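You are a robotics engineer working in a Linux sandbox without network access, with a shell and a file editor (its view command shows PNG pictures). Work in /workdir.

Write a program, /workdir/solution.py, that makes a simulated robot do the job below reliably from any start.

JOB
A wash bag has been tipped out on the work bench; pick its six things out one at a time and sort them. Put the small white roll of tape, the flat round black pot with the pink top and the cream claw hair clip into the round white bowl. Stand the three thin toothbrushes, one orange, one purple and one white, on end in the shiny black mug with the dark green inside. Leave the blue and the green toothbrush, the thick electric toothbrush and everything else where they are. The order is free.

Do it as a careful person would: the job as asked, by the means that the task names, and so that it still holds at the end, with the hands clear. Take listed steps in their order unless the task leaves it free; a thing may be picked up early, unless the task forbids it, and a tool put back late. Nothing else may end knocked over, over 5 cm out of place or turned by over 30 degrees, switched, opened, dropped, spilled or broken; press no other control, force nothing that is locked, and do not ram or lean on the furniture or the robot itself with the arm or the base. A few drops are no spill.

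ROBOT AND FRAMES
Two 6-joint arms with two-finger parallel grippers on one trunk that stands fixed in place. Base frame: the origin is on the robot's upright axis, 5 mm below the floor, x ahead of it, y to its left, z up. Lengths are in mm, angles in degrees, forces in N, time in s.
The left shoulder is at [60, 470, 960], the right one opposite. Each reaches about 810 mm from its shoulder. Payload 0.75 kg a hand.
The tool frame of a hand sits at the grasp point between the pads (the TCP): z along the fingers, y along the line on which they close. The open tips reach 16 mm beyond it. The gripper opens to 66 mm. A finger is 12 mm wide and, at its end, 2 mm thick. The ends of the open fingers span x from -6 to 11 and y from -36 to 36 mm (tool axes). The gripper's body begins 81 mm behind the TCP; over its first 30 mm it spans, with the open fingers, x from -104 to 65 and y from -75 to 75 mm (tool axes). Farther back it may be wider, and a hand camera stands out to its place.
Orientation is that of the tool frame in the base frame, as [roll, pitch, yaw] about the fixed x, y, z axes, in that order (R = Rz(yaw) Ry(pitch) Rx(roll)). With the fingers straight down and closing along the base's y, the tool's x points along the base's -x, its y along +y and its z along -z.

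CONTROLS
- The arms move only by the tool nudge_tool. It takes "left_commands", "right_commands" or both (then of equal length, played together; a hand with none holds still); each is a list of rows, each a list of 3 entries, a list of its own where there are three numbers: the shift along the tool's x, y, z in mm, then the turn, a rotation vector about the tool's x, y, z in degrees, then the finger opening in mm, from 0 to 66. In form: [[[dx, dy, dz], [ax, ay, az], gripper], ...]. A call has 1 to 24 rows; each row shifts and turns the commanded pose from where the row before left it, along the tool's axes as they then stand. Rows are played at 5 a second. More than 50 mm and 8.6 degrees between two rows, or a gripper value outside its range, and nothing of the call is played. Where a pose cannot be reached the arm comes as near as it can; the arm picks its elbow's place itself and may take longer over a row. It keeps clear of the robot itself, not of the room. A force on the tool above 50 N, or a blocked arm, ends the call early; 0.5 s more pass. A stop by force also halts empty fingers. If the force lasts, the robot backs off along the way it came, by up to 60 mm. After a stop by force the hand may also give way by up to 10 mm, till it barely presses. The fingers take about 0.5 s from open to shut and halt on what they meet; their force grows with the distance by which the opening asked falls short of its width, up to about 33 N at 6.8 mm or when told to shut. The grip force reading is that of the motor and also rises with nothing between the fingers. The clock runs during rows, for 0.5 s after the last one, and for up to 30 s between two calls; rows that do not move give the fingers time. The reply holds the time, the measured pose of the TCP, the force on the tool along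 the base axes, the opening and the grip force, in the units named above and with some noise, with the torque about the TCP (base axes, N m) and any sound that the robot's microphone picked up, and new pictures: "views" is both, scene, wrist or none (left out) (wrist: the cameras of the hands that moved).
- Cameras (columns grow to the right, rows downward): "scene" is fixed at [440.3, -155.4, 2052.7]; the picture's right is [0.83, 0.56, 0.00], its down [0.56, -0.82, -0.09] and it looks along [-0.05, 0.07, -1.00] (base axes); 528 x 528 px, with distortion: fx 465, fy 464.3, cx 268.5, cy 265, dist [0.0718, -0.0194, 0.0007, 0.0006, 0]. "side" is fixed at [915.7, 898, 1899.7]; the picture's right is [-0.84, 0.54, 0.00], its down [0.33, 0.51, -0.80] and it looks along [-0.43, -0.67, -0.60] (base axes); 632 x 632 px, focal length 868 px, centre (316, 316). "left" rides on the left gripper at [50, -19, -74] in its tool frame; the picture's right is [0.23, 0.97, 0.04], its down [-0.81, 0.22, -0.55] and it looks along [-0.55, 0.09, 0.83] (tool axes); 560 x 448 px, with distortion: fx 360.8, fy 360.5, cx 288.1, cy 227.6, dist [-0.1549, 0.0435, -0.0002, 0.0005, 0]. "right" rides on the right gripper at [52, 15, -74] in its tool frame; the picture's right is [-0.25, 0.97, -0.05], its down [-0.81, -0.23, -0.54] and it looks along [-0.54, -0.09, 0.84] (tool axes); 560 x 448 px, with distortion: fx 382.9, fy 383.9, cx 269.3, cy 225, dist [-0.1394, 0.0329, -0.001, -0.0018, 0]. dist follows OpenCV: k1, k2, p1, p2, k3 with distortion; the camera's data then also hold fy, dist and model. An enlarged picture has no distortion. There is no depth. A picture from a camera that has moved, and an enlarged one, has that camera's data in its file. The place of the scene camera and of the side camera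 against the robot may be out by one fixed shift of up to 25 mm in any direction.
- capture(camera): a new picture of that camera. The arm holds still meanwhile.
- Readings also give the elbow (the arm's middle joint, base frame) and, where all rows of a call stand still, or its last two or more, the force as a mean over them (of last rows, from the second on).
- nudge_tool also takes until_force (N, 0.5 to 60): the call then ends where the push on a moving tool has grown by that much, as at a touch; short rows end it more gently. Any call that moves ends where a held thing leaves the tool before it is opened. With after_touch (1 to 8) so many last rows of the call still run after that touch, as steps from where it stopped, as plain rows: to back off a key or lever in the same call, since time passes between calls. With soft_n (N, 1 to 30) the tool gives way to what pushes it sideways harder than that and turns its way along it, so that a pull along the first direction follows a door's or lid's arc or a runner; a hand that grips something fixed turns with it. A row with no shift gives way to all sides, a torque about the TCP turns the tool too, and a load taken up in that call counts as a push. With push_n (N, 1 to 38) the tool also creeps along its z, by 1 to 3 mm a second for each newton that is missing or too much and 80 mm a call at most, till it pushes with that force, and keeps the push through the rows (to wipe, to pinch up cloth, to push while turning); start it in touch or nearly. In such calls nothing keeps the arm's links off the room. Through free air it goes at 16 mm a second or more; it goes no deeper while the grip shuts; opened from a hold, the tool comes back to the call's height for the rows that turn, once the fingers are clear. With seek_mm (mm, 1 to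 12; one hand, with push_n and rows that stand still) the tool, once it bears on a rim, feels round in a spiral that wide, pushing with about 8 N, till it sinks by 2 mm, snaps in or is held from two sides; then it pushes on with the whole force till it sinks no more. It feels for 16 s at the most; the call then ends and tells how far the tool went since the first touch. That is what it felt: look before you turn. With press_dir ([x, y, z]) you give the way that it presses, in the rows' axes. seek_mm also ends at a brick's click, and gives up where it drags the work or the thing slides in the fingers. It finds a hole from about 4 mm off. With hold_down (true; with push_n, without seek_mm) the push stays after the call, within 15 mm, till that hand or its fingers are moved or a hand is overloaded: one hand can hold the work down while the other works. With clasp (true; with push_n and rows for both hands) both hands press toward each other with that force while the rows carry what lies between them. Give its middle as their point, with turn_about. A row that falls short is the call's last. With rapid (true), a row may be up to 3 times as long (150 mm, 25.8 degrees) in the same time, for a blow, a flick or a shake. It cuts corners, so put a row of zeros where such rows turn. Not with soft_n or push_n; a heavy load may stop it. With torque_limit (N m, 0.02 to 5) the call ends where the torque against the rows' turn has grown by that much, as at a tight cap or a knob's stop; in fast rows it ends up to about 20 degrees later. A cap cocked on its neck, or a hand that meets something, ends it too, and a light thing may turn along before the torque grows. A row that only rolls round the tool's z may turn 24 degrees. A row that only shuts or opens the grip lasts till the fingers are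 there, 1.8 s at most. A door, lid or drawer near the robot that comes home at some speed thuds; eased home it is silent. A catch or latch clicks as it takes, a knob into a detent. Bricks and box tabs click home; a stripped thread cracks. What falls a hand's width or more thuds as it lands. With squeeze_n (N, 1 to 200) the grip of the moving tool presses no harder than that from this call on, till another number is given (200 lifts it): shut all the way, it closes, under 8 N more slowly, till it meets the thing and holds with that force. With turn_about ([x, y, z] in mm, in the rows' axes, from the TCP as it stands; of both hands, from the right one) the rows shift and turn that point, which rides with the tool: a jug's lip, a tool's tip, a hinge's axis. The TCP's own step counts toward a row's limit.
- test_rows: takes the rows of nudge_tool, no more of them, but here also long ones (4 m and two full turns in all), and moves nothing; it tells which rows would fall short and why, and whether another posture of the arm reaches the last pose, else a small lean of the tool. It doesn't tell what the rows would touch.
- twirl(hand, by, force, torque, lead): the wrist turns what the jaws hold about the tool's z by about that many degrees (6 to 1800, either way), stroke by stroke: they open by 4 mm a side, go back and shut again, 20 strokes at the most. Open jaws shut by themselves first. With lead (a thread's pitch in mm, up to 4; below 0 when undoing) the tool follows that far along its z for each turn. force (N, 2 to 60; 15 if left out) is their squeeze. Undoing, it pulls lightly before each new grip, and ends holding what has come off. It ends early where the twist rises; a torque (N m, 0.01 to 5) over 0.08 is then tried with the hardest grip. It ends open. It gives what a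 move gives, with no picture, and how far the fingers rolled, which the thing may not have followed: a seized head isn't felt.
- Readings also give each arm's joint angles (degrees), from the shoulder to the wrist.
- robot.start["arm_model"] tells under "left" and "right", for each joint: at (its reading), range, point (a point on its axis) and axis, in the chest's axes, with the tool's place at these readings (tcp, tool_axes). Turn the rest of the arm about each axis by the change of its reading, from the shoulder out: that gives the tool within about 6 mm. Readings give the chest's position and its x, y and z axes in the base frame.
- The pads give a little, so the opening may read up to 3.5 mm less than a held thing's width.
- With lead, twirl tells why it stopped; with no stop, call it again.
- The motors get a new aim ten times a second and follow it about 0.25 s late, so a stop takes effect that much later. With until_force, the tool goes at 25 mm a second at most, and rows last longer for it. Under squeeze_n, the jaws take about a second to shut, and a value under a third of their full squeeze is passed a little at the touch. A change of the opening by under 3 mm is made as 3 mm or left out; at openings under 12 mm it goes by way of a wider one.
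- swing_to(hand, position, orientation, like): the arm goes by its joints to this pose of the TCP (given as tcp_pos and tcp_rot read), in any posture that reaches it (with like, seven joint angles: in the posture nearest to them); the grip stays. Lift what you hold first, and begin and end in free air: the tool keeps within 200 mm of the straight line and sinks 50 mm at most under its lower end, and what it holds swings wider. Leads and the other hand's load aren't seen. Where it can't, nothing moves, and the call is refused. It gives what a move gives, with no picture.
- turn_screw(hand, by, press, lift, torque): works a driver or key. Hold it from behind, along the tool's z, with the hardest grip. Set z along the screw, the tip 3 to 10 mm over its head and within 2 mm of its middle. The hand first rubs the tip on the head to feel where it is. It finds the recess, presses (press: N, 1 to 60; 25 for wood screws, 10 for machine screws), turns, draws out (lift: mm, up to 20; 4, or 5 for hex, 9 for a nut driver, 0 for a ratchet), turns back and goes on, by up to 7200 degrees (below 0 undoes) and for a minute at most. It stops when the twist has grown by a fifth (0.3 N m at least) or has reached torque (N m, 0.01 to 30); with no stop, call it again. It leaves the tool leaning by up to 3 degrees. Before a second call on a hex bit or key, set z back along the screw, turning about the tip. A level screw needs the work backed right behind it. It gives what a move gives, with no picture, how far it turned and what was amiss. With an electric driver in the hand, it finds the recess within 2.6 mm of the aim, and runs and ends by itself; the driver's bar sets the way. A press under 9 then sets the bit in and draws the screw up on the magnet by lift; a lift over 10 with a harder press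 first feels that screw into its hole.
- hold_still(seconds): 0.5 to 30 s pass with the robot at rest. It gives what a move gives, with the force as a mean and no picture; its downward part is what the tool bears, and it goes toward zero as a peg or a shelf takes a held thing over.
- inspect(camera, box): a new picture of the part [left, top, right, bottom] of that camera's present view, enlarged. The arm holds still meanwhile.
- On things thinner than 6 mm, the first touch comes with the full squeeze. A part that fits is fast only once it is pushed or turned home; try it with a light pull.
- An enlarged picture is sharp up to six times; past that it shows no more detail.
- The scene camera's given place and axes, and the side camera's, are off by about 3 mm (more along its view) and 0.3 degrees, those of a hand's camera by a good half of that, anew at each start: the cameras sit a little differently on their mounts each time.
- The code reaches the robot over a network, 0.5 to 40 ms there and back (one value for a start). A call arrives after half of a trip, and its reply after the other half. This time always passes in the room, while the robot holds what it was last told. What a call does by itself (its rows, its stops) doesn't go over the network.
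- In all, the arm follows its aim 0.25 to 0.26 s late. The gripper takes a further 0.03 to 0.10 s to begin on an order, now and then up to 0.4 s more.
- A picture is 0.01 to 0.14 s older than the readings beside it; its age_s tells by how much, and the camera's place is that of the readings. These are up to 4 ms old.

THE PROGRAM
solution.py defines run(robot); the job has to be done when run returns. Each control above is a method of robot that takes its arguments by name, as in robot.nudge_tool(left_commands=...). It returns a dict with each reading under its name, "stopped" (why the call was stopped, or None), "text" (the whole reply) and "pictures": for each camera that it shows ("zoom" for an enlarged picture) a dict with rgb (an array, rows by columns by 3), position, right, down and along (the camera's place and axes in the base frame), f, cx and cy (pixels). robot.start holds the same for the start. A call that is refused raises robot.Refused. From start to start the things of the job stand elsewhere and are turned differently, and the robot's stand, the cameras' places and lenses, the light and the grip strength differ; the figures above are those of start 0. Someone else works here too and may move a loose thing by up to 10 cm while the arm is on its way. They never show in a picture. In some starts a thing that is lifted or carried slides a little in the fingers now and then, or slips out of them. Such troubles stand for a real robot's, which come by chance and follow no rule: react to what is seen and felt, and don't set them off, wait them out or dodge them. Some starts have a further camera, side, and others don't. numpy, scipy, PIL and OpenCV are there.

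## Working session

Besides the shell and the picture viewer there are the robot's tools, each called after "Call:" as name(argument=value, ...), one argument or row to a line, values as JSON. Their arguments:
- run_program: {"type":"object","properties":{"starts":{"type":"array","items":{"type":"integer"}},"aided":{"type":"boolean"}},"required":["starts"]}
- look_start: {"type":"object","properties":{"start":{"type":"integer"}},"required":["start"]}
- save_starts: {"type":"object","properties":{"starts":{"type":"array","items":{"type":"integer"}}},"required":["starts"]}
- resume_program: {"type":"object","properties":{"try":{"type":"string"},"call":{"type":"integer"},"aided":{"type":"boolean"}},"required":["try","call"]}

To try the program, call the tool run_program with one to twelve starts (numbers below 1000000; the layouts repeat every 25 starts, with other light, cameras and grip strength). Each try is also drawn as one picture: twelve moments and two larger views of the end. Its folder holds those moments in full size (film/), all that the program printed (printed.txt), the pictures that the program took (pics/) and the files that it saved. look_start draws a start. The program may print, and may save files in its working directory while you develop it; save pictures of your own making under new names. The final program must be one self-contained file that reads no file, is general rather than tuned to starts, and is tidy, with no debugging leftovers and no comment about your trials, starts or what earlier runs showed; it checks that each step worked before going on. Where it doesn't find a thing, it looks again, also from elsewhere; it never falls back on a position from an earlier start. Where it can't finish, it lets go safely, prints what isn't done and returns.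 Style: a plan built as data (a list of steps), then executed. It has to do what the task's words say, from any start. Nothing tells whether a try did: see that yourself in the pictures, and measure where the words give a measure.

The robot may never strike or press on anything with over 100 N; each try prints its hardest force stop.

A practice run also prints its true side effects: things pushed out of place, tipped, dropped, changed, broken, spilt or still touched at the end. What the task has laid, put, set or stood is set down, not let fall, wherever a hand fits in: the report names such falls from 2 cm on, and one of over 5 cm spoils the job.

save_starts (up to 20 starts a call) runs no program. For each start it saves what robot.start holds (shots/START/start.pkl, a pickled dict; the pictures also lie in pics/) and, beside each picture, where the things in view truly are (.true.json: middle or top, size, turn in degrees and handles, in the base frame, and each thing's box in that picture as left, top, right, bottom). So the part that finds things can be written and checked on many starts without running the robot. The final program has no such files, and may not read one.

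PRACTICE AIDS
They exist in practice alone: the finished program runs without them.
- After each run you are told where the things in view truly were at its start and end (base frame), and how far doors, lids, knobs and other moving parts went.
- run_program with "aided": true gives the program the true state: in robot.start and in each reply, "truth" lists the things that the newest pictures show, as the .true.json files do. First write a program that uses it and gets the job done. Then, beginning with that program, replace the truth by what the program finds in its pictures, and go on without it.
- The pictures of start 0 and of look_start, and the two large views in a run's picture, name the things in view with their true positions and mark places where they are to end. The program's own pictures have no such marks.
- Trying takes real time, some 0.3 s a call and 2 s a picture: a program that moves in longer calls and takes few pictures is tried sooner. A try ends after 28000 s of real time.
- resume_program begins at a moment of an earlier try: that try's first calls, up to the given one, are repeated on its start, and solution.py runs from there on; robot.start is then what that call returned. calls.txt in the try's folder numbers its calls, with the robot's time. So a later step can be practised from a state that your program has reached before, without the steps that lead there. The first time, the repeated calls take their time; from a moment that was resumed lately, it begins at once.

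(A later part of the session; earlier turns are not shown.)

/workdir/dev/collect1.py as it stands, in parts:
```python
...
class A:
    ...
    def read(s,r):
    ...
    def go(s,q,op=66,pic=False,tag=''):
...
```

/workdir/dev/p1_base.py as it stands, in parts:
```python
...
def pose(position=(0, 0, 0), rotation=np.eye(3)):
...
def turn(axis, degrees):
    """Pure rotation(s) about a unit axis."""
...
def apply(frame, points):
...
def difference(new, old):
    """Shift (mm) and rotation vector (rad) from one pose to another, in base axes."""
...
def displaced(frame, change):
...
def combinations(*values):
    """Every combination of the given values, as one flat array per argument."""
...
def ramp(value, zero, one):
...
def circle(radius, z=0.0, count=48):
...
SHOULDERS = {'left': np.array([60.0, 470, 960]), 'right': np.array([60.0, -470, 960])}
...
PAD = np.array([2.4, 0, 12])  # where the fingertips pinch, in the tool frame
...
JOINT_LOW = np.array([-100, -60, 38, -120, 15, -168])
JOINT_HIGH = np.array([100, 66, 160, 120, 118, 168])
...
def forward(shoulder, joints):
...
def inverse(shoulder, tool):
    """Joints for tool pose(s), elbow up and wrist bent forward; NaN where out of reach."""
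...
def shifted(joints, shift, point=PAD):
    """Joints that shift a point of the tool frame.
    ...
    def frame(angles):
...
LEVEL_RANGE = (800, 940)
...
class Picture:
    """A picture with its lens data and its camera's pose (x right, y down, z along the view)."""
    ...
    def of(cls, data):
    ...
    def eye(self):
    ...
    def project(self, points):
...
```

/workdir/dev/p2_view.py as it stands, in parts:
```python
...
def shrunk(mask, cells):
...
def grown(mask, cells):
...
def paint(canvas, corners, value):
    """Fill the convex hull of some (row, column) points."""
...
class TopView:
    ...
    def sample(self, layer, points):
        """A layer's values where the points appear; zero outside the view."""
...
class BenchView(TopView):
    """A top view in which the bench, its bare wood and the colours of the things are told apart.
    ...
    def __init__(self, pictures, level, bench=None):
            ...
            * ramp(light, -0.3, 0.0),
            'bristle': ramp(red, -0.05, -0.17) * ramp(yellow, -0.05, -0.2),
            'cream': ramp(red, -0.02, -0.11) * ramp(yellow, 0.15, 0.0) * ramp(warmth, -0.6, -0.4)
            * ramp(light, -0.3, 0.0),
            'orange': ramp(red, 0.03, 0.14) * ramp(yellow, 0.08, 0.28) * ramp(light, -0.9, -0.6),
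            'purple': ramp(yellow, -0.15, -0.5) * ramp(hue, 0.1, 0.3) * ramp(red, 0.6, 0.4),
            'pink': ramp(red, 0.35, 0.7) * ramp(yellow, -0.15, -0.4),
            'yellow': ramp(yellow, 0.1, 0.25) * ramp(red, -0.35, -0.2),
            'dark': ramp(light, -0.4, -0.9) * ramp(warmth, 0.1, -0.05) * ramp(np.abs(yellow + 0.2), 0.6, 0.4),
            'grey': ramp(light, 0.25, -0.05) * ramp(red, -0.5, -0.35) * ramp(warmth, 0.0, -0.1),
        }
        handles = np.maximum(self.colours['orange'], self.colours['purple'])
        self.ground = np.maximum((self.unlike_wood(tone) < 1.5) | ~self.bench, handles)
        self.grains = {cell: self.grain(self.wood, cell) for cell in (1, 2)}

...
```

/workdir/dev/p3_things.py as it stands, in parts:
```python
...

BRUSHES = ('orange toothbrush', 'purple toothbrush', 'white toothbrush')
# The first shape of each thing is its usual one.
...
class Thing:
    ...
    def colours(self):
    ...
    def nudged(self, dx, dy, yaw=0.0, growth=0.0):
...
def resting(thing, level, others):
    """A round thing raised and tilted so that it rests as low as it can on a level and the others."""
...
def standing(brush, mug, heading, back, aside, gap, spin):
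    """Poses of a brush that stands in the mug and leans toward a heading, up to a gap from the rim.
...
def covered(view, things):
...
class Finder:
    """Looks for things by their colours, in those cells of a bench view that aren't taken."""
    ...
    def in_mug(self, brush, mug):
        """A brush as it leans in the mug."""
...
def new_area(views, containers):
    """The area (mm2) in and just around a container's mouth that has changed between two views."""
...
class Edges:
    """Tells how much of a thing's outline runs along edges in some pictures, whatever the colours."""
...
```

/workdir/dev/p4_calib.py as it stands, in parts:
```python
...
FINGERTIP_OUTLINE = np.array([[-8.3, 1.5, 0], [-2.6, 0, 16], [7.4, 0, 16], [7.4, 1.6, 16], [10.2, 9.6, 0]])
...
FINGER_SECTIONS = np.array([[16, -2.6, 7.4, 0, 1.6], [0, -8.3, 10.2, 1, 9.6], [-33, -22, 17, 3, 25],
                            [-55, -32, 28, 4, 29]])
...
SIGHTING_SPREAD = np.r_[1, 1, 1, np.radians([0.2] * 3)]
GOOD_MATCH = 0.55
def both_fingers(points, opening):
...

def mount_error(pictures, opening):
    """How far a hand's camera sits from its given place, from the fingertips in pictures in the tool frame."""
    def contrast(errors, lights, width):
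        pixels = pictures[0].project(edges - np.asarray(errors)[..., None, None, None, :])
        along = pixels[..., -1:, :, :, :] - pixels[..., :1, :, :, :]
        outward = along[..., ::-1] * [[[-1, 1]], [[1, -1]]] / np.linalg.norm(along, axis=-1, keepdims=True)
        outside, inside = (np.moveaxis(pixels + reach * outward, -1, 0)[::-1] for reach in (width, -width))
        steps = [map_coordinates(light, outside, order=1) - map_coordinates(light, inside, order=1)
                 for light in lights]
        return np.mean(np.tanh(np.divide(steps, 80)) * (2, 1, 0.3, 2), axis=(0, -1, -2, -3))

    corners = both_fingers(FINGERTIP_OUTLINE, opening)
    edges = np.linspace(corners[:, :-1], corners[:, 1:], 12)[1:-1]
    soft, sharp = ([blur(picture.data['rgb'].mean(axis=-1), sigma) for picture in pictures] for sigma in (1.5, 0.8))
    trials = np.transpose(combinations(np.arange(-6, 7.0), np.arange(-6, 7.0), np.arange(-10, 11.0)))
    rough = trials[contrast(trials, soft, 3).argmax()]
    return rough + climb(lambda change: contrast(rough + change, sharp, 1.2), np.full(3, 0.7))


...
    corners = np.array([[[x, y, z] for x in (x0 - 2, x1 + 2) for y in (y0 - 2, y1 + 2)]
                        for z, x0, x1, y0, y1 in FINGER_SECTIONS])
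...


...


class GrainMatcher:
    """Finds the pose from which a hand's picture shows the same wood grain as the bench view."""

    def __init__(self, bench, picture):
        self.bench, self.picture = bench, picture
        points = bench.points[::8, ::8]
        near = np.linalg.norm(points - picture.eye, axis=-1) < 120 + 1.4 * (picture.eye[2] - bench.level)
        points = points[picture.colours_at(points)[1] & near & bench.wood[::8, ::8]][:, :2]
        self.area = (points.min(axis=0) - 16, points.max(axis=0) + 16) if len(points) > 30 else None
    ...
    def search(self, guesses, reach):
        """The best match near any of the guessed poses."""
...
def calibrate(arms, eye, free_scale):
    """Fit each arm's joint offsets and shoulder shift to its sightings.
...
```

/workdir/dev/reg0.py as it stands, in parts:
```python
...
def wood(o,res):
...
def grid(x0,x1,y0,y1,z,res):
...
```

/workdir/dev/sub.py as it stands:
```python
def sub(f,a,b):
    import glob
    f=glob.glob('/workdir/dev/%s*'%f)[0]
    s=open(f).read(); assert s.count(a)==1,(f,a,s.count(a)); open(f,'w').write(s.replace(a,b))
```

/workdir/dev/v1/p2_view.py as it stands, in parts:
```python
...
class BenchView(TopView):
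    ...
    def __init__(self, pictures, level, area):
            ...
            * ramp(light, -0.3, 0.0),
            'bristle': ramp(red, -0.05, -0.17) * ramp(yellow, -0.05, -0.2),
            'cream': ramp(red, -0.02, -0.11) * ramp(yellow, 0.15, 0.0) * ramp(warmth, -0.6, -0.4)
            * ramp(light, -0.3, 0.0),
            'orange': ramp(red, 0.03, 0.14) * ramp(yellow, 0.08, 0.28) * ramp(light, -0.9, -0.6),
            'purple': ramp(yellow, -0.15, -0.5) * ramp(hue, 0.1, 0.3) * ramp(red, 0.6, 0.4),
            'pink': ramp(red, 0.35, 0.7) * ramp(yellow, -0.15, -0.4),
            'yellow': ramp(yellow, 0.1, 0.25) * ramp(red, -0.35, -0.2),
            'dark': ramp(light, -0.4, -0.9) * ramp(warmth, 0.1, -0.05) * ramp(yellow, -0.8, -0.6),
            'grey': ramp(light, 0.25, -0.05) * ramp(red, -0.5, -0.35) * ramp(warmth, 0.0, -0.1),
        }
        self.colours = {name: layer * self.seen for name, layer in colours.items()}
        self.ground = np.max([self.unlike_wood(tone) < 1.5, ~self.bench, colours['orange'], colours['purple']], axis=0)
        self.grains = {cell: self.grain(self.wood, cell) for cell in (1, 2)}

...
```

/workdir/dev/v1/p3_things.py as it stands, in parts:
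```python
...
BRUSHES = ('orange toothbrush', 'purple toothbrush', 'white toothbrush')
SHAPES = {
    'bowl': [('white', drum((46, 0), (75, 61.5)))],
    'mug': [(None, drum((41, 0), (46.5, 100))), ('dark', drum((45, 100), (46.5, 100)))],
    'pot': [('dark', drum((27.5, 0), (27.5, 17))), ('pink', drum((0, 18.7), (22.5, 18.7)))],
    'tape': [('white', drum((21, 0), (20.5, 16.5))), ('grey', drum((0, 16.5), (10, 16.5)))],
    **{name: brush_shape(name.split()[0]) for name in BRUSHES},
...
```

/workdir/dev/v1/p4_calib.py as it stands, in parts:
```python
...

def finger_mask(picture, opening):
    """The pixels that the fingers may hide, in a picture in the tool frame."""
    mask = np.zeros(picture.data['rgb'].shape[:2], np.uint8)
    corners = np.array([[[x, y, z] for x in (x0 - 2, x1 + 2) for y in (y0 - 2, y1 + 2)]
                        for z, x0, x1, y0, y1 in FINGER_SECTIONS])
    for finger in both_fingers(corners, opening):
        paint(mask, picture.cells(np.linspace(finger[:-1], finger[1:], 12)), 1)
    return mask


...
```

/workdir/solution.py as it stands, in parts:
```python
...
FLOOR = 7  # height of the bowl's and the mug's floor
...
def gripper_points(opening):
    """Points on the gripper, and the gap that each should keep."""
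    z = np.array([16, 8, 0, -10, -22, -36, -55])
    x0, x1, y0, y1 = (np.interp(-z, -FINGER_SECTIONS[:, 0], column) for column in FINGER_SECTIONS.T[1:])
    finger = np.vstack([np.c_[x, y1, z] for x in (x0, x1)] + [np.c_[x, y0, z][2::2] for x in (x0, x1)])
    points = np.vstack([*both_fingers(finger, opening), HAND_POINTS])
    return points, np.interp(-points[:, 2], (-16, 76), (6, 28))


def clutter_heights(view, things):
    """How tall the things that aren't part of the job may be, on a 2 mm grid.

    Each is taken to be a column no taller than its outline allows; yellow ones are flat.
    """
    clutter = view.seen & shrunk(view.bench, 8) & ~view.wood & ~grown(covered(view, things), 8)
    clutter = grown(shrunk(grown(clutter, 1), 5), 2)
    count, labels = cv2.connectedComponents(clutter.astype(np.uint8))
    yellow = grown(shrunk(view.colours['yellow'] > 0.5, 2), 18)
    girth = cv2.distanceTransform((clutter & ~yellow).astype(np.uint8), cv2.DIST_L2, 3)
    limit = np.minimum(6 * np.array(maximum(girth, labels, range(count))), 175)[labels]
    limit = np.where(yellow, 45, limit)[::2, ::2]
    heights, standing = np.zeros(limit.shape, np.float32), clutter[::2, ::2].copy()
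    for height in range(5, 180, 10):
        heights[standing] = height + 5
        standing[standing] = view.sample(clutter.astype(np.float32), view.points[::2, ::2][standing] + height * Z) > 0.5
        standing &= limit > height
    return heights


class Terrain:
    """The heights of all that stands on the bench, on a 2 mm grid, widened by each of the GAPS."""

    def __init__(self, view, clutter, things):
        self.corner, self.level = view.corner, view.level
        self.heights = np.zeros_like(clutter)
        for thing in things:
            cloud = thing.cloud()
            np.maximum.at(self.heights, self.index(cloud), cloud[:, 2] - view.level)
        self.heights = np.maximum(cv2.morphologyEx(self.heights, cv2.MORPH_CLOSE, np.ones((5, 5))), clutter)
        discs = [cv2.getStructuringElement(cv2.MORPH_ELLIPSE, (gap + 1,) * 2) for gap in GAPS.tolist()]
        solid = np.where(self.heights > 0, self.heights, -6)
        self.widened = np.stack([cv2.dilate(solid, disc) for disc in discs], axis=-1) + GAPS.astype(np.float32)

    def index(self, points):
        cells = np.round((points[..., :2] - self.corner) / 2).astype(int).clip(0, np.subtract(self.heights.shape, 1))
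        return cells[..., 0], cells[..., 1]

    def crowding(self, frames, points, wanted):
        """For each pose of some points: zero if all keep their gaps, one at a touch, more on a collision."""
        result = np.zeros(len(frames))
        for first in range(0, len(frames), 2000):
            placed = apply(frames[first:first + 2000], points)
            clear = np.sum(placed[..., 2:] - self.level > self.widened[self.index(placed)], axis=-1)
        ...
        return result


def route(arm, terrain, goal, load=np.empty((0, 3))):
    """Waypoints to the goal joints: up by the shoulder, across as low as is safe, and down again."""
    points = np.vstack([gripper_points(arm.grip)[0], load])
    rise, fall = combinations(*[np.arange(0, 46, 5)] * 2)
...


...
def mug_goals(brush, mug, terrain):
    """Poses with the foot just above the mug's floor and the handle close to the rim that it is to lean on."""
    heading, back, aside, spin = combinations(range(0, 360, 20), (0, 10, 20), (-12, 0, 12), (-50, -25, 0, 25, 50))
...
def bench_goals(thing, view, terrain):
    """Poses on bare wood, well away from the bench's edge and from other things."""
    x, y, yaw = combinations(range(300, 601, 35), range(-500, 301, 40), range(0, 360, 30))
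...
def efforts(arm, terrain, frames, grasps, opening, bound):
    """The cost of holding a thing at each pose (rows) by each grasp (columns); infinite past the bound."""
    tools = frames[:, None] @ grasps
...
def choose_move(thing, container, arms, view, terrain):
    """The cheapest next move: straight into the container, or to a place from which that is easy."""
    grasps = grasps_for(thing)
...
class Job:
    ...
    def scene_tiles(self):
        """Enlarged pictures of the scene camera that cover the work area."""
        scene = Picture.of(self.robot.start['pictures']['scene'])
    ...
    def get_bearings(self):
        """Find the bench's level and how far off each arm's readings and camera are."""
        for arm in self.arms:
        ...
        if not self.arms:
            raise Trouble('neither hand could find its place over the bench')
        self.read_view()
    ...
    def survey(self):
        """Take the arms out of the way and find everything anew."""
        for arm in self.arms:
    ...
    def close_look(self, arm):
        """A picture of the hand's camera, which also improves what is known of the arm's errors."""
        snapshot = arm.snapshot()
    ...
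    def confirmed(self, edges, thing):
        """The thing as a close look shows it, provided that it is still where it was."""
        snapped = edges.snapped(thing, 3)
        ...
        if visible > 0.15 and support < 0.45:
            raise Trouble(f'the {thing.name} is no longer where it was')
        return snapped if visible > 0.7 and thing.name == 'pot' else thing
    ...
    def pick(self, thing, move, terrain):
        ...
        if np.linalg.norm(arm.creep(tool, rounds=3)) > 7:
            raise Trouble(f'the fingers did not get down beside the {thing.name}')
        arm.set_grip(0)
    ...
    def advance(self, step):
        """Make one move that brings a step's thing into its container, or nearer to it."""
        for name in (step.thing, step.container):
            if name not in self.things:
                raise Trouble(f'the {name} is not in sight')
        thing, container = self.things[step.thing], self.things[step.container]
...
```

View /tmp/a.png

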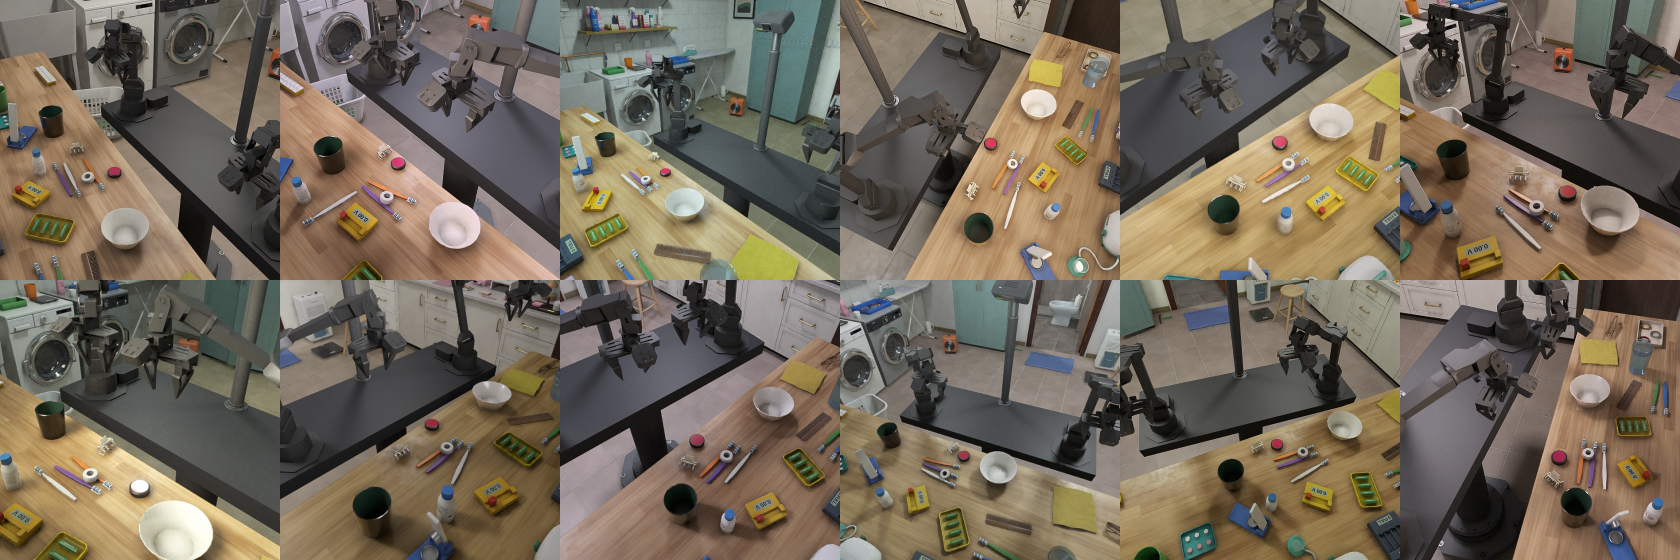

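```bash
cd /workdir
python3 - <<'E'
exec(open('dev/sub.py').read())
sub('p2',"""* ramp(warmth, 0.1, -0.05) * ramp(yellow, -0.8, -0.6),""","""* ramp(warmth, 0.1, -0.05) * ramp(np.abs(yellow + 0.2), 0.6, 0.4),""")
E
cat > dev/p5_arm.py <<'E'


# ---------------------------------------------------------------------- arms

WIDE_OPEN = 66
EMPTY_GRIP = 2.5  # shut fingers that read less than this hold nothing
MIRROR = {'left': np.array([-1, 1, 1, -1, 1, -1]), 'right': np.ones(6)}
PARKED = np.array([-25.0, -27, 97, 0, 108, 0])
LOOKOUTS = np.array([[42.0, 13, 52, 0, 103, 0], [38, 2, 72, 0, 80, 140], [12, -10, 84, 25, 92, 110]])
# The x, y and z ranges of the rail, the two cameras and the motor housing, in the tool frame.
HAND_BOXES = [((-40, 15), (-75, 75), (-100, -76)), ((42, 65), (-30, 30), (-86, -62)),
              ((-112, -62), (-22, 22), (-123, -98)), ((-25, 25), (-25, 25), (-210, -190))]


class Trouble(Exception):
    """Something did not go as planned; the bench has to be looked at anew."""


class Arm:
    """One arm, moved in joint space. Joints are as the motors read them, poses as they truly are."""

    def __init__(self, robot, side):
        self.robot, self.side = robot, side
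        self.parked, self.lookouts = PARKED * MIRROR[side], LOOKOUTS * MIRROR[side]
        self.errors, self.sightings, self.mount = np.zeros(9), [], None
        self.take_in(robot.start)
        self.aim, self.grip = self.joints, WIDE_OPEN

    def take_in(self, reply):
        rotation = Rotation.from_euler('xyz', reply[f'{self.side}_tcp_rot'], degrees=True)
        self.reading = pose(reply[f'{self.side}_tcp_pos'], rotation.as_matrix())
        self.joints = inverse(SHOULDERS[self.side], self.reading)
        self.opening = reply[f'{self.side}_opening']

    def tool_at(self, joints):
        return forward(SHOULDERS[self.side] + self.errors[6:], joints + self.errors[:6])

    def joints_for(self, tool):
        return inverse(SHOULDERS[self.side] + self.errors[6:], tool) - self.errors[:6]

    @property
    def tool(self):
        return self.tool_at(self.joints)

    def play(self, rows, **options):
        try:
            reply = self.robot.nudge_tool(**{f'{self.side}_commands': rows}, **options)
        except self.robot.Refused as refusal:
            raise Trouble(f'a move of the {self.side} arm was refused: {refusal}') from refusal
        self.take_in(reply)
        if reply['stopped'] or 'out of reach' in reply['text']:
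            self.aim = self.joints
            raise Trouble(reply['stopped'] or f'the {self.side} arm fell short')
        return reply

    def still_rows(self, count):
        return [[[0, 0, 0], [0, 0, 0], float(self.grip)]] * count

    def follow(self, waypoints, pace=1.0):
        """Go through joint waypoints; a pace of one is as fast as rows may be."""
        path = [self.aim]
        for waypoint in waypoints:
            tools = forward(np.zeros(3), np.linspace(path[-1], waypoint, 21))
            rates = 20 * np.linalg.norm(difference(tools[1:], tools[:-1]).reshape(-1, 2, 3), axis=-1)
            path.extend(np.linspace(path[-1], waypoint, int(np.max(rates / (45, np.radians(8.3))) / pace) + 2)[1:])
        tools = forward(np.zeros(3), np.array(path))
        steps = difference(np.linalg.inv(tools[:-1]) @ tools[1:], pose())
        rows = [[step[:3].tolist(), np.degrees(step[3:]).tolist(), float(self.grip)] for step in steps]
        for first in range(0, len(rows), 24):
            self.play(rows[first:first + 24])
            self.aim = path[min(first + 24, len(rows))]

    def creep(self, tool, above=0.0, tolerance=1.5, rounds=1, point=PAD):
        """Bring a point to where a tool pose has it, or above, against the joints' sag and friction.

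        The tolerance holds along the line on which the fingers close, twice as much across it.
        Gives the distance that is left.
        """
        def miss():
            return ((tool - self.tool) @ np.r_[point, 1])[:3] + above * Z

        for _ in range(rounds):
            if np.linalg.norm(miss() @ tool[:3, :3] / (2, 1, 2)) < tolerance:
                break
            self.follow([shifted(self.aim, miss(), point)], pace=0.35)
        return np.linalg.norm(miss())

    def back_off(self):
        """Draw the fingers back along themselves, then up."""
        drawn = shifted(self.aim, 10 * Z - 40 * self.tool[:3, 2])
        self.follow([drawn, shifted(drawn, 40 * Z)], pace=0.4)

    def set_grip(self, opening, **options):
        self.grip = min(opening, WIDE_OPEN)
        self.play(self.still_rows(2), **options)

    def snapshot(self):
        """A picture of the hand's camera, posed in the tool frame."""
        picture = Picture.of(self.play(self.still_rows(1), views='wrist')['pictures'][self.side])
        return replace(picture, frame=np.linalg.inv(self.reading) @ picture.frame)

    def posed(self, snapshot, joints):
        """A snapshot posed where it was taken, with the fingers masked out."""
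        return masked(Picture(snapshot.data, self.tool_at(joints) @ self.mount), self.tool_at(joints),
                      finger_pieces(self.opening))

    def without_hand(self, picture):
        """Another camera's picture with this hand masked out."""
        rail, front, back, motor = (np.transpose(combinations(*box)) for box in HAND_BOXES)
        stem = motor + 110 * Z
        pieces = [rail, np.vstack([front, stem]), np.vstack([back, stem]), np.vstack([motor * 1.5, stem * (1.5, 1.5, 1)])]
        return masked(picture, self.tool, finger_pieces(self.opening) + pieces)

    def sight(self, match, joints, leeway=np.inf):
        """Keep a grain match as a sighting of the tool, if it is good and near enough to what was expected."""
        tool = match[1] @ np.linalg.inv(self.mount)
        kept = match[0] > GOOD_MATCH and np.linalg.norm(difference(tool, self.tool_at(joints)) / SIGHTING_SPREAD) < leeway
        if kept:
            self.sightings.append((joints, tool))
        return kept
E
python3 - <<'E'
exec(open('dev/sub.py').read())
s=open('dev/p4_calib.py').read()
a=s.index('def finger_mask'); b=s.index('class GrainMatcher')
s=s[:a]+'''def finger_pieces(opening):
    """Points that span each finger, with a margin, in the tool frame."""
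    corners = np.array([[[x, y, z] for x in (x0 - 2, x1 + 2) for y in (y0 - 2, y1 + 2)]
                        for z, x0, x1, y0, y1 in FINGER_SECTIONS])
    return list(both_fingers(np.linspace(corners[:-1], corners[1:], 12).reshape(-1, 3), opening))


def masked(picture, tool, pieces):
    """A picture with the pixels marked that some convex pieces of a tool hide."""
    hidden = np.zeros(picture.data['rgb'].shape[:2], np.uint8)
    for piece in pieces:
        paint(hidden, picture.cells(apply(tool, piece)), 1)
    return replace(picture, hidden=hidden)


'''+s[b:]
open('dev/p4_calib.py','w').write(s)
E
cat > dev/p6_plan.py <<'E'


# ----------------------------------------------------------------- obstacles

GAPS = np.array([0, 2, 4, 6, 10, 16, 24, 34])


def gripper_points(opening):
    """Points on the gripper, and the gap that each should keep."""
    z = np.array([16, 8, 0, -10, -22, -36, -55])
    x0, x1, y0, y1 = (np.interp(-z, -FINGER_SECTIONS[:, 0], column) for column in FINGER_SECTIONS.T[1:])
    finger = np.vstack([np.c_[x, y1, z] for x in (x0, x1)] + [np.c_[x, y0, z][2::2] for x in (x0, x1)])
    boxes = [np.transpose(combinations(*(np.linspace(low, high, (high - low) // 26 + 2) for low, high in box)))
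             for box in HAND_BOXES]
    points = np.vstack([*both_fingers(finger, min(opening, WIDE_OPEN)), *boxes])
    return points, np.interp(-points[:, 2], (-16, 76), (6, 28))


def clutter_cells(view, things):
    """The cells that show neither wood nor any of the things."""
    clutter = view.seen & shrunk(view.bench, 8) & ~view.wood & ~grown(covered(view, things), 8)
    return grown(shrunk(grown(clutter, 1), 5), 2)


def clutter_heights(view, clutter):
    """How tall the things that aren't part of the job may be, on a 2 mm grid.

    Each is taken to be a column no taller than its outline allows; yellow ones are flat.
    """
    count, labels = cv2.connectedComponents(clutter.astype(np.uint8))
    yellow = grown(shrunk(view.colours['yellow'] > 0.5, 2), 18)
    girth = cv2.distanceTransform((clutter & ~yellow).astype(np.uint8), cv2.DIST_L2, 3)
    limit = np.minimum(6 * np.array(maximum(girth, labels, range(count))), 175)[labels]
    limit = np.where(yellow, 45, limit)[::2, ::2]
    heights, upright = np.zeros(limit.shape, np.float32), clutter[::2, ::2].copy()
    for height in range(5, 180, 10):
        heights[upright] = height + 5
        upright[upright] = view.sample(clutter.astype(np.float32), view.points[::2, ::2][upright] + height * Z) > 0.5
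        upright &= limit > height
    return heights


class Terrain:
    """The heights of all that stands on the bench, on a 2 mm grid, widened by each of the GAPS."""

    def __init__(self, view, clutter, things):
        self.corner, self.level = view.corner, view.level
        self.heights = np.zeros_like(clutter)
        for thing in things:
            cloud = thing.cloud()
            np.maximum.at(self.heights, self.index(cloud), cloud[:, 2] - view.level)
        self.heights = np.maximum(cv2.morphologyEx(self.heights, cv2.MORPH_CLOSE, np.ones((3, 3))), clutter)
        discs = [cv2.getStructuringElement(cv2.MORPH_ELLIPSE, (gap + 1,) * 2) for gap in GAPS.tolist()]
        solid = np.where(self.heights > 0, self.heights, -6)
        self.widened = np.stack([cv2.dilate(solid, disc) for disc in discs], axis=-1) + GAPS.astype(np.float32)
        self.roomy = shrunk(view.bench & view.seen, 40)[::2, ::2] & (self.widened[..., -2] < GAPS[-2])

    def index(self, points):
        cells = np.round((points[..., :2] - self.corner) / 2).astype(int).clip(0, np.subtract(self.heights.shape, 1))
        return cells[..., 0], cells[..., 1]

    def crowding(self, frames, points, wanted):
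        """For each pose of some points: zero if all keep their gaps, one at a touch, more the deeper they hit."""
        result = np.zeros(len(frames))
        for first in range(0, len(frames), 2000):
            placed = apply(frames[first:first + 2000], points)
            over = (placed[..., 2:] - self.level).astype(np.float32) - self.widened[self.index(placed)]
            clear = np.sum(over > 0, axis=-1)
            each = np.where(clear, ramp(GAPS[clear - 1], wanted, 0), 1.1 + 0.6 * ramp(over[..., 0], 0, -30))
            result[first:first + 2000] = each.max(axis=-1) + 0.2 * each.mean(axis=-1)
        return result


def route(arm, terrain, goal, load=np.empty((0, 3))):
    """Waypoints to the goal joints: up by the shoulder, across as low as is safe, and down again."""
    points = np.vstack([gripper_points(max(arm.grip, arm.opening))[0], load])
    rise, fall = combinations(*[np.arange(0, 46, 5)] * 2)
    up, down = arm.aim - np.outer(rise, np.eye(6)[1]), goal - np.outer(fall, np.eye(6)[1])
    tools = pose(-12 * Z) @ arm.tool_at(np.linspace(up, down, 30))
    crowding = terrain.crowding(tools.reshape(-1, 4, 4), points, GAPS[-1]).reshape(30, -1).max(axis=0)
    too_far_back = np.minimum(up[:, 1], down[:, 1]) < JOINT_LOW[1]
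    best = np.argmin(rise + fall + 300 * crowding + 1000 * too_far_back)
    return [up[best], down[best], goal]


# ------------------------------------------------------------ choosing a move

RELAY_COST = 3.0
HOPELESS = 32.0
LETTING_GO = 12  # how much wider than a thing the fingers open to let it go


@dataclass
class Grasps:
    """Tool poses in a thing's frame, each with its cost, the thing's width there and the opening to come with."""
    frames: np.ndarray
    costs: np.ndarray
    widths: np.ndarray
    openings: np.ndarray


@dataclass
class Move:
    """One arm takes a thing by a grasp and sets it down: in its container, or on the bench on the way there."""
    cost: float
    arm: Arm
    grasp: np.ndarray
    width: float
    opening: float
    goal: np.ndarray
    container: Thing = None


def grasps_for(thing):
    holds = np.array([astuple(hold) for hold in thing.shape.holds])
    if thing.shape.yaws:
        hold, yaw, pitch, roll = combinations(range(len(holds)), (0, 180), range(-54, 55, 9), (-10, 0, 10))
    else:
        hold, yaw, pitch, roll = combinations(range(len(holds)), range(0, 360, 15), range(-45, 46, 15), [0])
    x, tip, widths, play, costs = (holds[hold] * (thing.scale, thing.scale, thing.scale, 1, 1)).T
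    openings = np.minimum(widths + 2 * play, WIDE_OPEN)
    frames = turn(Z, yaw) @ turn(X, roll) @ turn(Y, 180 + pitch) @ pose(-PAD)
    lowest = apply(frames, FINGERTIP_OUTLINE)[..., 2].min(axis=1) - np.abs(frames[:, 2, 1]) * openings / 2
    slant = np.square(pitch / 50) ** 2 if thing.name in BRUSHES else np.square(pitch / 40)
    costs = costs + slant + np.square(roll / 12) + ramp(pitch, 0, -90)
    return Grasps(pose(np.outer(x, X) + np.outer(tip - lowest, Z)) @ frames, costs, widths, openings)


def bowl_goals(thing, bowl, terrain):
    """Poses on the bowl's floor or on what lies there; low ones by the wall leave room for more."""
    room = max(0.56 * bowl.radius - thing.radius, 8)
    spots = np.vstack([np.zeros(3), circle(room, count=8), circle(room + 9, count=8)])
    tips = np.concatenate([turn(X, (0, -18, 18)), turn(Y, (-18, 18))])
    spot, yaw, tip = combinations(range(len(spots)), range(0, 360, 30), range(len(tips)))
    frames = pose(bowl.place + spots[spot]) @ turn(Z, yaw) @ tips[tip]
    points = apply(frames, thing.at(pose()).cloud(8))
    ground = np.maximum(terrain.heights[terrain.index(points)], FLOOR)
    rise = np.max(terrain.level + ground - points[..., 2], axis=1) + 1
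    return pose(np.outer(rise, Z)) @ frames, (rise - FLOOR) / 10 + 0.6 * (spot == 0) + 0.5 * (tip > 0)


def mug_goals(brush, mug, terrain):
    """Poses with the foot just above the mug's floor and the handle close to the rim that it is to lean on."""
    heading, back, aside, spin = combinations(range(0, 360, 20), (-6, 6, 16), (-18, -9, 0, 9, 18), (-40, 0, 40))
    frames = pose(4 * Z) @ standing(brush, mug, heading, back, aside, gap=10, spin=spin)
    crowding = terrain.crowding(frames, brush.at(pose()).cloud(15), 8)
    return frames, 2 * crowding ** 2 + np.square(spin / 60) + np.square(np.hypot(back, aside) / 26)


def bench_goals(thing, terrain):
    """Poses on bare wood, well away from the bench's edge and from other things."""
    x, y, yaw = combinations(range(300, 601, 35), range(-500, 301, 40), range(0, 360, 30))
    frames = pose(np.c_[x, y, np.full(len(x), terrain.level + 1)]) @ turn(Z, yaw)
    return frames[terrain.roomy[terrain.index(apply(frames, thing.at(pose()).cloud(15)[::3]))].all(axis=1)]


def efforts(arm, terrain, frames, grasps, opening, bound=HOPELESS):
    """The cost of holding a thing at each pose (rows) by each grasp (columns); infinite past the bound."""
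    tools = frames[:, None] @ grasps
    joints = arm.joints_for(tools)
    slack = np.minimum(joints - JOINT_LOW, JOINT_HIGH - joints).min(axis=-1)
    costs = np.where(slack > 0, 1.5 * ramp(slack, 12, 0) ** 2 + np.square(joints[..., 3] / 90), np.inf)
    costs[costs > bound] = np.inf
    hopeful = np.isfinite(costs)
    costs[hopeful] += 8 * terrain.crowding(tools[hopeful], *gripper_points(opening)) ** 3
    return costs


def pick_costs(arm, terrain, thing, grasps, failures):
    """The cost of each grasp where the thing lies, with the fingers open and shut; more if it has failed."""
    tools = thing.frame @ grasps.frames
    costs = grasps.costs + np.square(tools[:, 2, 1] / 0.3)
    for both in set(zip(grasps.widths, grasps.openings)):
        alike = (grasps.widths == both[0]) & (grasps.openings == both[1])
        costs[alike] += np.maximum(*(efforts(arm, terrain, pose()[None], tools[alike], one)[0] for one in both))
    for failure in failures:
        costs += 3 * ramp(np.linalg.norm(difference(tools, failure) / np.repeat((30, 0.7), 3), axis=1), 1, 0)
    return costs


def choose_move(thing, container, arms, terrain, failures):
    """The cheapest next move: straight into the container, or to a place from which that is easy."""
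    def cheapest(arm, ends, frames, into):
        totals = picks[arm] + ends
        end, k = np.unravel_index(totals.argmin(), totals.shape)
        return Move(totals.min(), arm, grasps.frames[k], grasps.widths[k], grasps.openings[k], frames[end], into)

    grasps = grasps_for(thing)
    opening = grasps.widths.max() + LETTING_GO
    goals, goal_costs = (mug_goals if container.name == 'mug' else bowl_goals)(thing, container, terrain)
    bound = 4 + goal_costs.min() - goal_costs[:, None] - grasps.costs / 2
    picks, finishes, moves = {}, {}, []
    for arm in arms:
        ends = goal_costs[:, None] + efforts(arm, terrain, goals, grasps.frames, opening, bound)
        picks[arm], finishes[arm] = pick_costs(arm, terrain, thing, grasps, failures), grasps.costs + ends.min(axis=0)
        moves.append(cheapest(arm, ends, goals, container))
    spots = bench_goals(thing, terrain)
    least = RELAY_COST + np.min(list(picks.values())) + np.min(list(finishes.values()))
    if len(spots) and least < min(move.cost for move in moves):
        visits = {arm: efforts(arm, terrain, spots, grasps.frames, grasps.openings.max(), 1.0) for arm in arms}
        onward = np.min([visits[arm] + finishes[arm] for arm in arms], axis=(0, 2))
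        onward += RELAY_COST + np.linalg.norm(spots[:, :3, 3] - thing.place, axis=1) / 400
        moves += [cheapest(arm, visits[arm] + onward[:, None], spots, None) for arm in arms]
    best = min(moves, key=lambda move: move.cost)
    if best.cost > HOPELESS:
        raise Trouble(f'there is no safe way to bring the {thing.name} to the {container.name}')
    return best


def choose_rest(thing, arm, grasp, terrain):
    """A pose in which to put a held thing down again: on free wood nearby, or else where it came from."""
    spots = np.concatenate([[thing.frame], bench_goals(thing, terrain)])
    costs = efforts(arm, terrain, spots, grasp[None], arm.opening + LETTING_GO)[:, 0]
    costs[0] += RELAY_COST
    return spots[np.argmin(costs + np.linalg.norm(spots[:, :3, 3] - arm.tool[:3, 3], axis=1) / 400)]
E
cat > dev/p7_job.py <<'E'


# ------------------------------------------------------------------ the plan

@dataclass(frozen=True)
class Step:
    thing: str
    container: str


# The tape goes before the brushes, as it may lie on them.
PLAN = [
    Step('tape', 'bowl'),
    Step('pot', 'bowl'),
    Step('clip', 'bowl'),
    Step('orange toothbrush', 'mug'),
    Step('purple toothbrush', 'mug'),
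    Step('white toothbrush', 'mug'),
]
PASSES = 3
MOVES_PER_STEP = 5
HOVER = 50


class Bench:
    """What is where, as the newest view of the scene camera shows it."""

    def __init__(self, view):
        self.view = view
        self.loose = {}  # things that stand on the bench, by name
        self.stored = {}  # things that were seen to arrive in their containers
        self.last = {}  # every thing as it was last seen or let go
        self.strangers = np.zeros(view.seen.shape, bool)  # cells of things that aren't part of the job
        self.update(view)
        self.strangers = clutter_cells(view, self.loose.values())

    def terrain(self, without=None):
        things = {**self.loose, **self.stored}
        return Terrain(self.view, self.clutter, [thing for name, thing in things.items() if name != without])

    def update(self, view):
        old_view, before = self.view, dict(self.last)
        self.view, self.loose = view, {}
        for name in SHAPES:
            if name not in self.stored:
                self.look_for(name, view, thorough=False)
        for name in sorted(SHAPES, key=lambda name: name in self.stored):
            if name not in self.loose:
                self.look_for(name, view, thorough=True)
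        self.even_out_brushes()
        self.rest_tape()
        for step in PLAN:
            if step.thing in before and step.thing not in self.loose and step.container in before.keys() & self.loose:
                self.look_into(self.loose[step.container], before[step.thing], before[step.container], old_view)
        self.last.update({**self.loose, **self.stored})
        self.clutter = clutter_heights(view, clutter_cells(view, {**self.loose, **self.stored}.values()))

    def look_for(self, name, view, thorough):
        """Note a thing as loose if a view shows it: plainly and as it was, or with thorough in any way."""
        taken = grown(covered(view, self.loose.values()), 1) | self.strangers & (name in self.last)
        finder = Finder(view, taken)
        if thorough or name not in self.last:
            score, thing = finder.anywhere(name, SHAPES[name] if thorough else SHAPES[name][:1])
        else:
            score, thing = finder.near(self.last[name])
        lenient = thorough and view is self.view and name not in self.stored
        if score > (0.45 if lenient else 0.65) and self.has_room_for(thing):
            self.loose[name] = self.last[name] = thing
            self.stored.pop(name, None)

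    def has_room_for(self, thing):
        """A thing can't lie where the mug stands, or where the scene camera sees bare wood."""
        mug, cloud = self.loose.get('mug'), thing.cloud(8)
        if mug and np.linalg.norm((cloud - mug.place)[:, :2], axis=1).min() < 0.75 * mug.radius:
            return False
        return self.view.sample(self.view.wood.astype(np.float32), cloud).mean() < 0.5

    def even_out_brushes(self):
        """The brushes are equally long; one that looks short has a hidden or faint foot."""
        brushes = [self.loose[name] for name in BRUSHES if name in self.loose]
        for brush in brushes:
            whole = replace(brush, scale=max(brush.scale, np.median([other.scale for other in brushes])))
            self.loose[brush.name] = whole.at(brush.frame @ pose((brush.radius - whole.radius) * X))

    def rest_tape(self):
        """Raise and tilt the tape onto the brushes under it."""
        view, tape = self.view, self.loose.get('tape')
        if tape and not tape.shape.yaws:
            brushes = [self.loose[name] for name in BRUSHES if name in self.loose]
            rise = resting(tape, view.level, brushes).place[2] - view.level
            place = view.point(view.cells(tape.place + tape.height * Z), tape.height + rise)
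            self.loose['tape'] = resting(tape.at(pose(place)), view.level, brushes)

    def look_into(self, container, thing, old_container, old_view):
        """A thing that has left the bench is stored once something new shows in its container."""
        arrived = thing.name not in self.stored
        if arrived and new_area((old_view, self.view), (old_container, container)) < 80:
            return
        if container.name == 'mug':
            thing = Finder(self.view, covered(self.view, [one for one in self.loose.values() if one is not container])
                           ).in_mug(thing, container)
        elif arrived:
            others = [other for name, other in self.stored.items() if name not in BRUSHES]
            inside = np.linalg.norm((thing.place - container.place)[:2]) < 0.7 * container.radius
            thing = resting(thing if inside else thing.at(container.frame), self.view.level + FLOOR, others)
        else:
            thing = thing.nudged(*(container.place - old_container.place)[:2])
        self.stored[thing.name] = thing

    def keep_off(self, thing):
        """Treat the surroundings of a thing that has been moved as taken, till the next view."""
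        row, column = (thing.place[:2] - self.view.corner) / 2
        near = 2 * np.hypot(*(np.indices(self.clutter.shape).T - (row, column)).T) < thing.radius + 100
        self.clutter[near] = np.maximum(self.clutter[near], 1.7 * thing.height)


class Job:
    def __init__(self, robot):
        self.robot = robot
        self.scene = Picture.of(robot.start['pictures']['scene'])
        self.arms = [Arm(robot, side) for side in SHOULDERS]
        self.bench = None
        self.failures = []  # tool poses at which a grasp did not hold
        self.doubts = []  # places at which a close look did not find what the scene camera had shown

    def is_done(self, step):
        return self.bench is not None and step.thing in self.bench.stored

    # Looking

    def zoom(self, corner, size):
        corner = np.clip(corner, 0, np.array(self.scene.data['rgb'].shape[1::-1]) - 1 - size)
        box = np.r_[corner, corner + size].astype(int).tolist()
        return Picture.of(self.robot.inspect(camera='scene', box=box)['pictures']['zoom'])

    def scene_tiles(self):
        """Enlarged pictures of the scene camera that cover the work area."""
        pixels = self.scene.project(np.transpose(combinations(range(260, 780, 20), range(-640, 520, 20), LEVEL_RANGE)))
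        pixels = pixels[((pixels > 0) & (pixels < self.scene.data['rgb'].shape[1::-1])).all(axis=1)]
        size = 400 * self.scene.data['f'] / (self.scene.eye[2] - np.mean(LEVEL_RANGE))
        edges = [np.linspace(low, high - size, int((high - low) / (size - 6)) + 1)
                 for low, high in zip(pixels.min(axis=0), pixels.max(axis=0))]
        return [self.zoom(corner, size) for corner in np.transpose(combinations(*edges))
                if ((pixels > corner) & (pixels < corner + size)).all(axis=1).sum() > 10]

    def get_bearings(self):
        """Find the bench's level and how far off each arm's readings and camera are."""
        for arm in self.arms:
            arm.follow([arm.parked])
        tiles = self.scene_tiles()
        view = BenchView(tiles, np.mean(LEVEL_RANGE))
        for arm in self.arms:
            looks = []
            for joints in arm.lookouts:
                arm.follow([joints])
                looks.append((arm.snapshot(), arm.joints))
            arm.follow([arm.parked])
            arm.mount = pose(mount_error([snapshot for snapshot, _ in looks], arm.opening)) @ looks[0][0].frame
            for tilt in np.radians([(0, 0), (0, 0), (3.5, 0), (-3.5, 0), (0, 3.5), (0, -3.5)]):
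                for look in list(looks):
                    if self.locate_roughly(arm, view, *look, tilt):
                        looks = [other for other in looks if other is not look]
                        depth = (view.eye[2] - view.level) * calibrate(self.arms, view.eye, free_scale=True)
                        view = BenchView(tiles, view.eye[2] - depth)
        if not any(arm.sightings for arm in self.arms):
            raise Trouble('neither hand could find its place over the bench')
        self.arms = [arm for arm in self.arms if arm.sightings]
        self.bench = Bench(view)

    def locate_roughly(self, arm, view, snapshot, joints, tilt):
        """Match a snapshot whose pose is hardly known yet; tells whether that worked."""
        picture = arm.posed(snapshot, joints)
        ray = (picture.eye - view.eye) / (picture.eye - view.eye)[2]
        rises = (-14, 0, 14) if any(other.sightings for other in self.arms) else range(-98, 99, 14)
        yaws = np.radians((-2, 0, 2) if arm.sightings else range(-6, 7, 2))
        guesses = [displaced(picture.frame, np.r_[rise * ray, tilt, yaw]) for rise in rises for yaw in yaws]
        return arm.sight(GrainMatcher(view, picture).search(guesses, 60), joints)

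    def survey(self):
        """Take the arms out of the way and find everything anew."""
        for arm in self.arms:
            if not np.allclose(arm.aim, arm.parked):
                arm.follow(route(arm, self.bench.terrain(), arm.parked))
        self.bench.update(BenchView(self.scene_tiles(), self.bench.view.level, self.bench.view.bench))

    def close_look(self, arm):
        """A picture of the hand's camera, which also improves what is known of the arm's errors."""
        snapshot = arm.snapshot()
        picture = arm.posed(snapshot, arm.joints)
        if arm.sight(GrainMatcher(self.bench.view, picture).search([picture.frame], 8), arm.joints, leeway=10):
            calibrate([arm], self.scene.eye, free_scale=False)
        return arm.posed(snapshot, arm.joints)

    def locate(self, name):
        """A loose thing; if the scene camera doesn't show it, the hands' cameras look around for it."""
        bench = self.bench
        for arm in self.arms:
            if name not in bench.loose:
                arm.grip = WIDE_OPEN
                for joints in arm.lookouts:
                    arm.follow([joints])
                    if name not in bench.loose:
                        view = BenchView([self.close_look(arm)], bench.view.level, bench.view.bench)
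                        bench.look_for(name, view, thorough=True)
                arm.follow([arm.parked])
        if name not in bench.loose:
            raise Trouble(f'the {name} is not in sight')
        return bench.loose[name]

    def confirmed(self, thing, *pictures):
        """The thing as a close look shows it, provided that it is still where it was."""
        edges = Edges(*pictures)
        snapped = edges.snapped(thing, 4.5)
        support, visible = edges.support(snapped)
        seen_again = any(np.linalg.norm(thing.place - place) < 8 for place in self.doubts)
        if visible > 0.15 and support < 0.45 and not seen_again:
            self.doubts.append(thing.place)
            self.bench.keep_off(thing)
            raise Trouble(f'the {thing.name} is no longer where it was')
        return snapped if visible > 0.2 and support > 0.6 else thing

    # Acting

    def pick(self, thing, move):
        """Shut the fingers on a thing; gives the thing as it was found there."""
        arm = move.arm
        arm.grip = move.opening
        hover = shifted(arm.joints_for(thing.frame @ move.grasp), HOVER * Z)
        arm.follow(route(arm, self.bench.terrain(), hover))
        thing = self.confirmed(thing, self.close_look(arm))
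        tool, tolerance = thing.frame @ move.grasp, min((move.opening - move.width) / 8, 1.5)
        self.failures.append(tool)
        over_top = thing.place[2] + thing.height + 8 - (tool @ pose(PAD))[2, 3]
        arm.creep(tool, over_top, tolerance, rounds=4)
        arm.creep(tool, above=4)
        if arm.creep(tool, tolerance=1.2, rounds=3) > 7:
            arm.back_off()
            raise Trouble(f'the fingers did not get down beside the {thing.name}')
        arm.set_grip(0, squeeze_n=SQUEEZES.get(thing.name, 200))
        if not EMPTY_GRIP < arm.opening < move.opening - 2:
            arm.set_grip(move.opening)
            arm.back_off()
            raise Trouble(f'the fingers did not close on the {thing.name}')
        return thing

    def carry(self, thing, arm, grasp, goal, container=None):
        """Bring a held thing over a goal, set it down there and let go."""
        held = thing.at(np.linalg.inv(grasp))
        point = apply(held.frame, np.array([[-held.radius, 0, 4.5]]))[0] if container and thing.name in BRUSHES else PAD
        above = container.height + 40 if container else HOVER
        hover = shifted(arm.joints_for(goal @ grasp), above * Z, point)
        width = arm.opening
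        arm.follow(route(arm, self.bench.terrain(without=thing.name), hover, held.cloud(15)[::3]), pace=0.8)
        if container:
            corner = self.scene.project(container.place + container.height * Z) - 50
            self.confirmed(container, self.close_look(arm), arm.without_hand(self.zoom(corner, 100)))
            if thing.name in BRUSHES and abs(arm.opening - width) > 2:
                raise Trouble(f'the {thing.name} has slid in the fingers')
        if arm.opening < EMPTY_GRIP:
            raise Trouble(f'the {thing.name} has slipped out of the fingers')
        arm.creep(goal @ grasp, above - 20, tolerance=3, rounds=2, point=point)
        for height in np.arange(10, above - 30, 40)[::-1]:
            arm.creep(goal @ grasp, height, point=point)
        if arm.creep(goal @ grasp, rounds=2, point=point) > 15 and container:
            raise Trouble(f'the {thing.name} did not get down into the {container.name}')
        self.bench.last[thing.name] = thing.at(arm.tool @ held.frame)
        arm.set_grip(arm.opening + LETTING_GO)
        arm.back_off()

    def put_down(self, thing, arm, grasp):
        """Empty a hand after trouble, without letting anything fall."""
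        arm.set_grip(0)
        if arm.opening < EMPTY_GRIP:
            arm.set_grip(2 * LETTING_GO)
        else:
            self.carry(thing, arm, grasp, choose_rest(thing, arm, grasp, self.bench.terrain(without=thing.name)))

    def advance(self, step):
        """Make one move that brings a step's thing into its container, or nearer to it."""
        thing, container = self.locate(step.thing), self.locate(step.container)
        move = choose_move(thing, container, self.arms, self.bench.terrain(without=step.thing), self.failures)
        arm = move.arm
        try:
            thing = self.pick(thing, move)
            arm.follow([shifted(arm.aim, HOVER * Z)], pace=0.3)
            self.carry(thing, arm, move.grasp, move.goal, move.container)
            self.failures.pop()
        finally:
            persist(lambda: self.put_down(thing, arm, move.grasp), until=lambda: arm.grip > 0)

    def carry_out(self, step):
        """Work on a step till a fresh view shows it done, or its moves are used up."""
        for _ in range(MOVES_PER_STEP):
            if not self.is_done(step):
                attempt(self.advance, step)
                persist(self.survey)
E
```

```text
(no output)
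```

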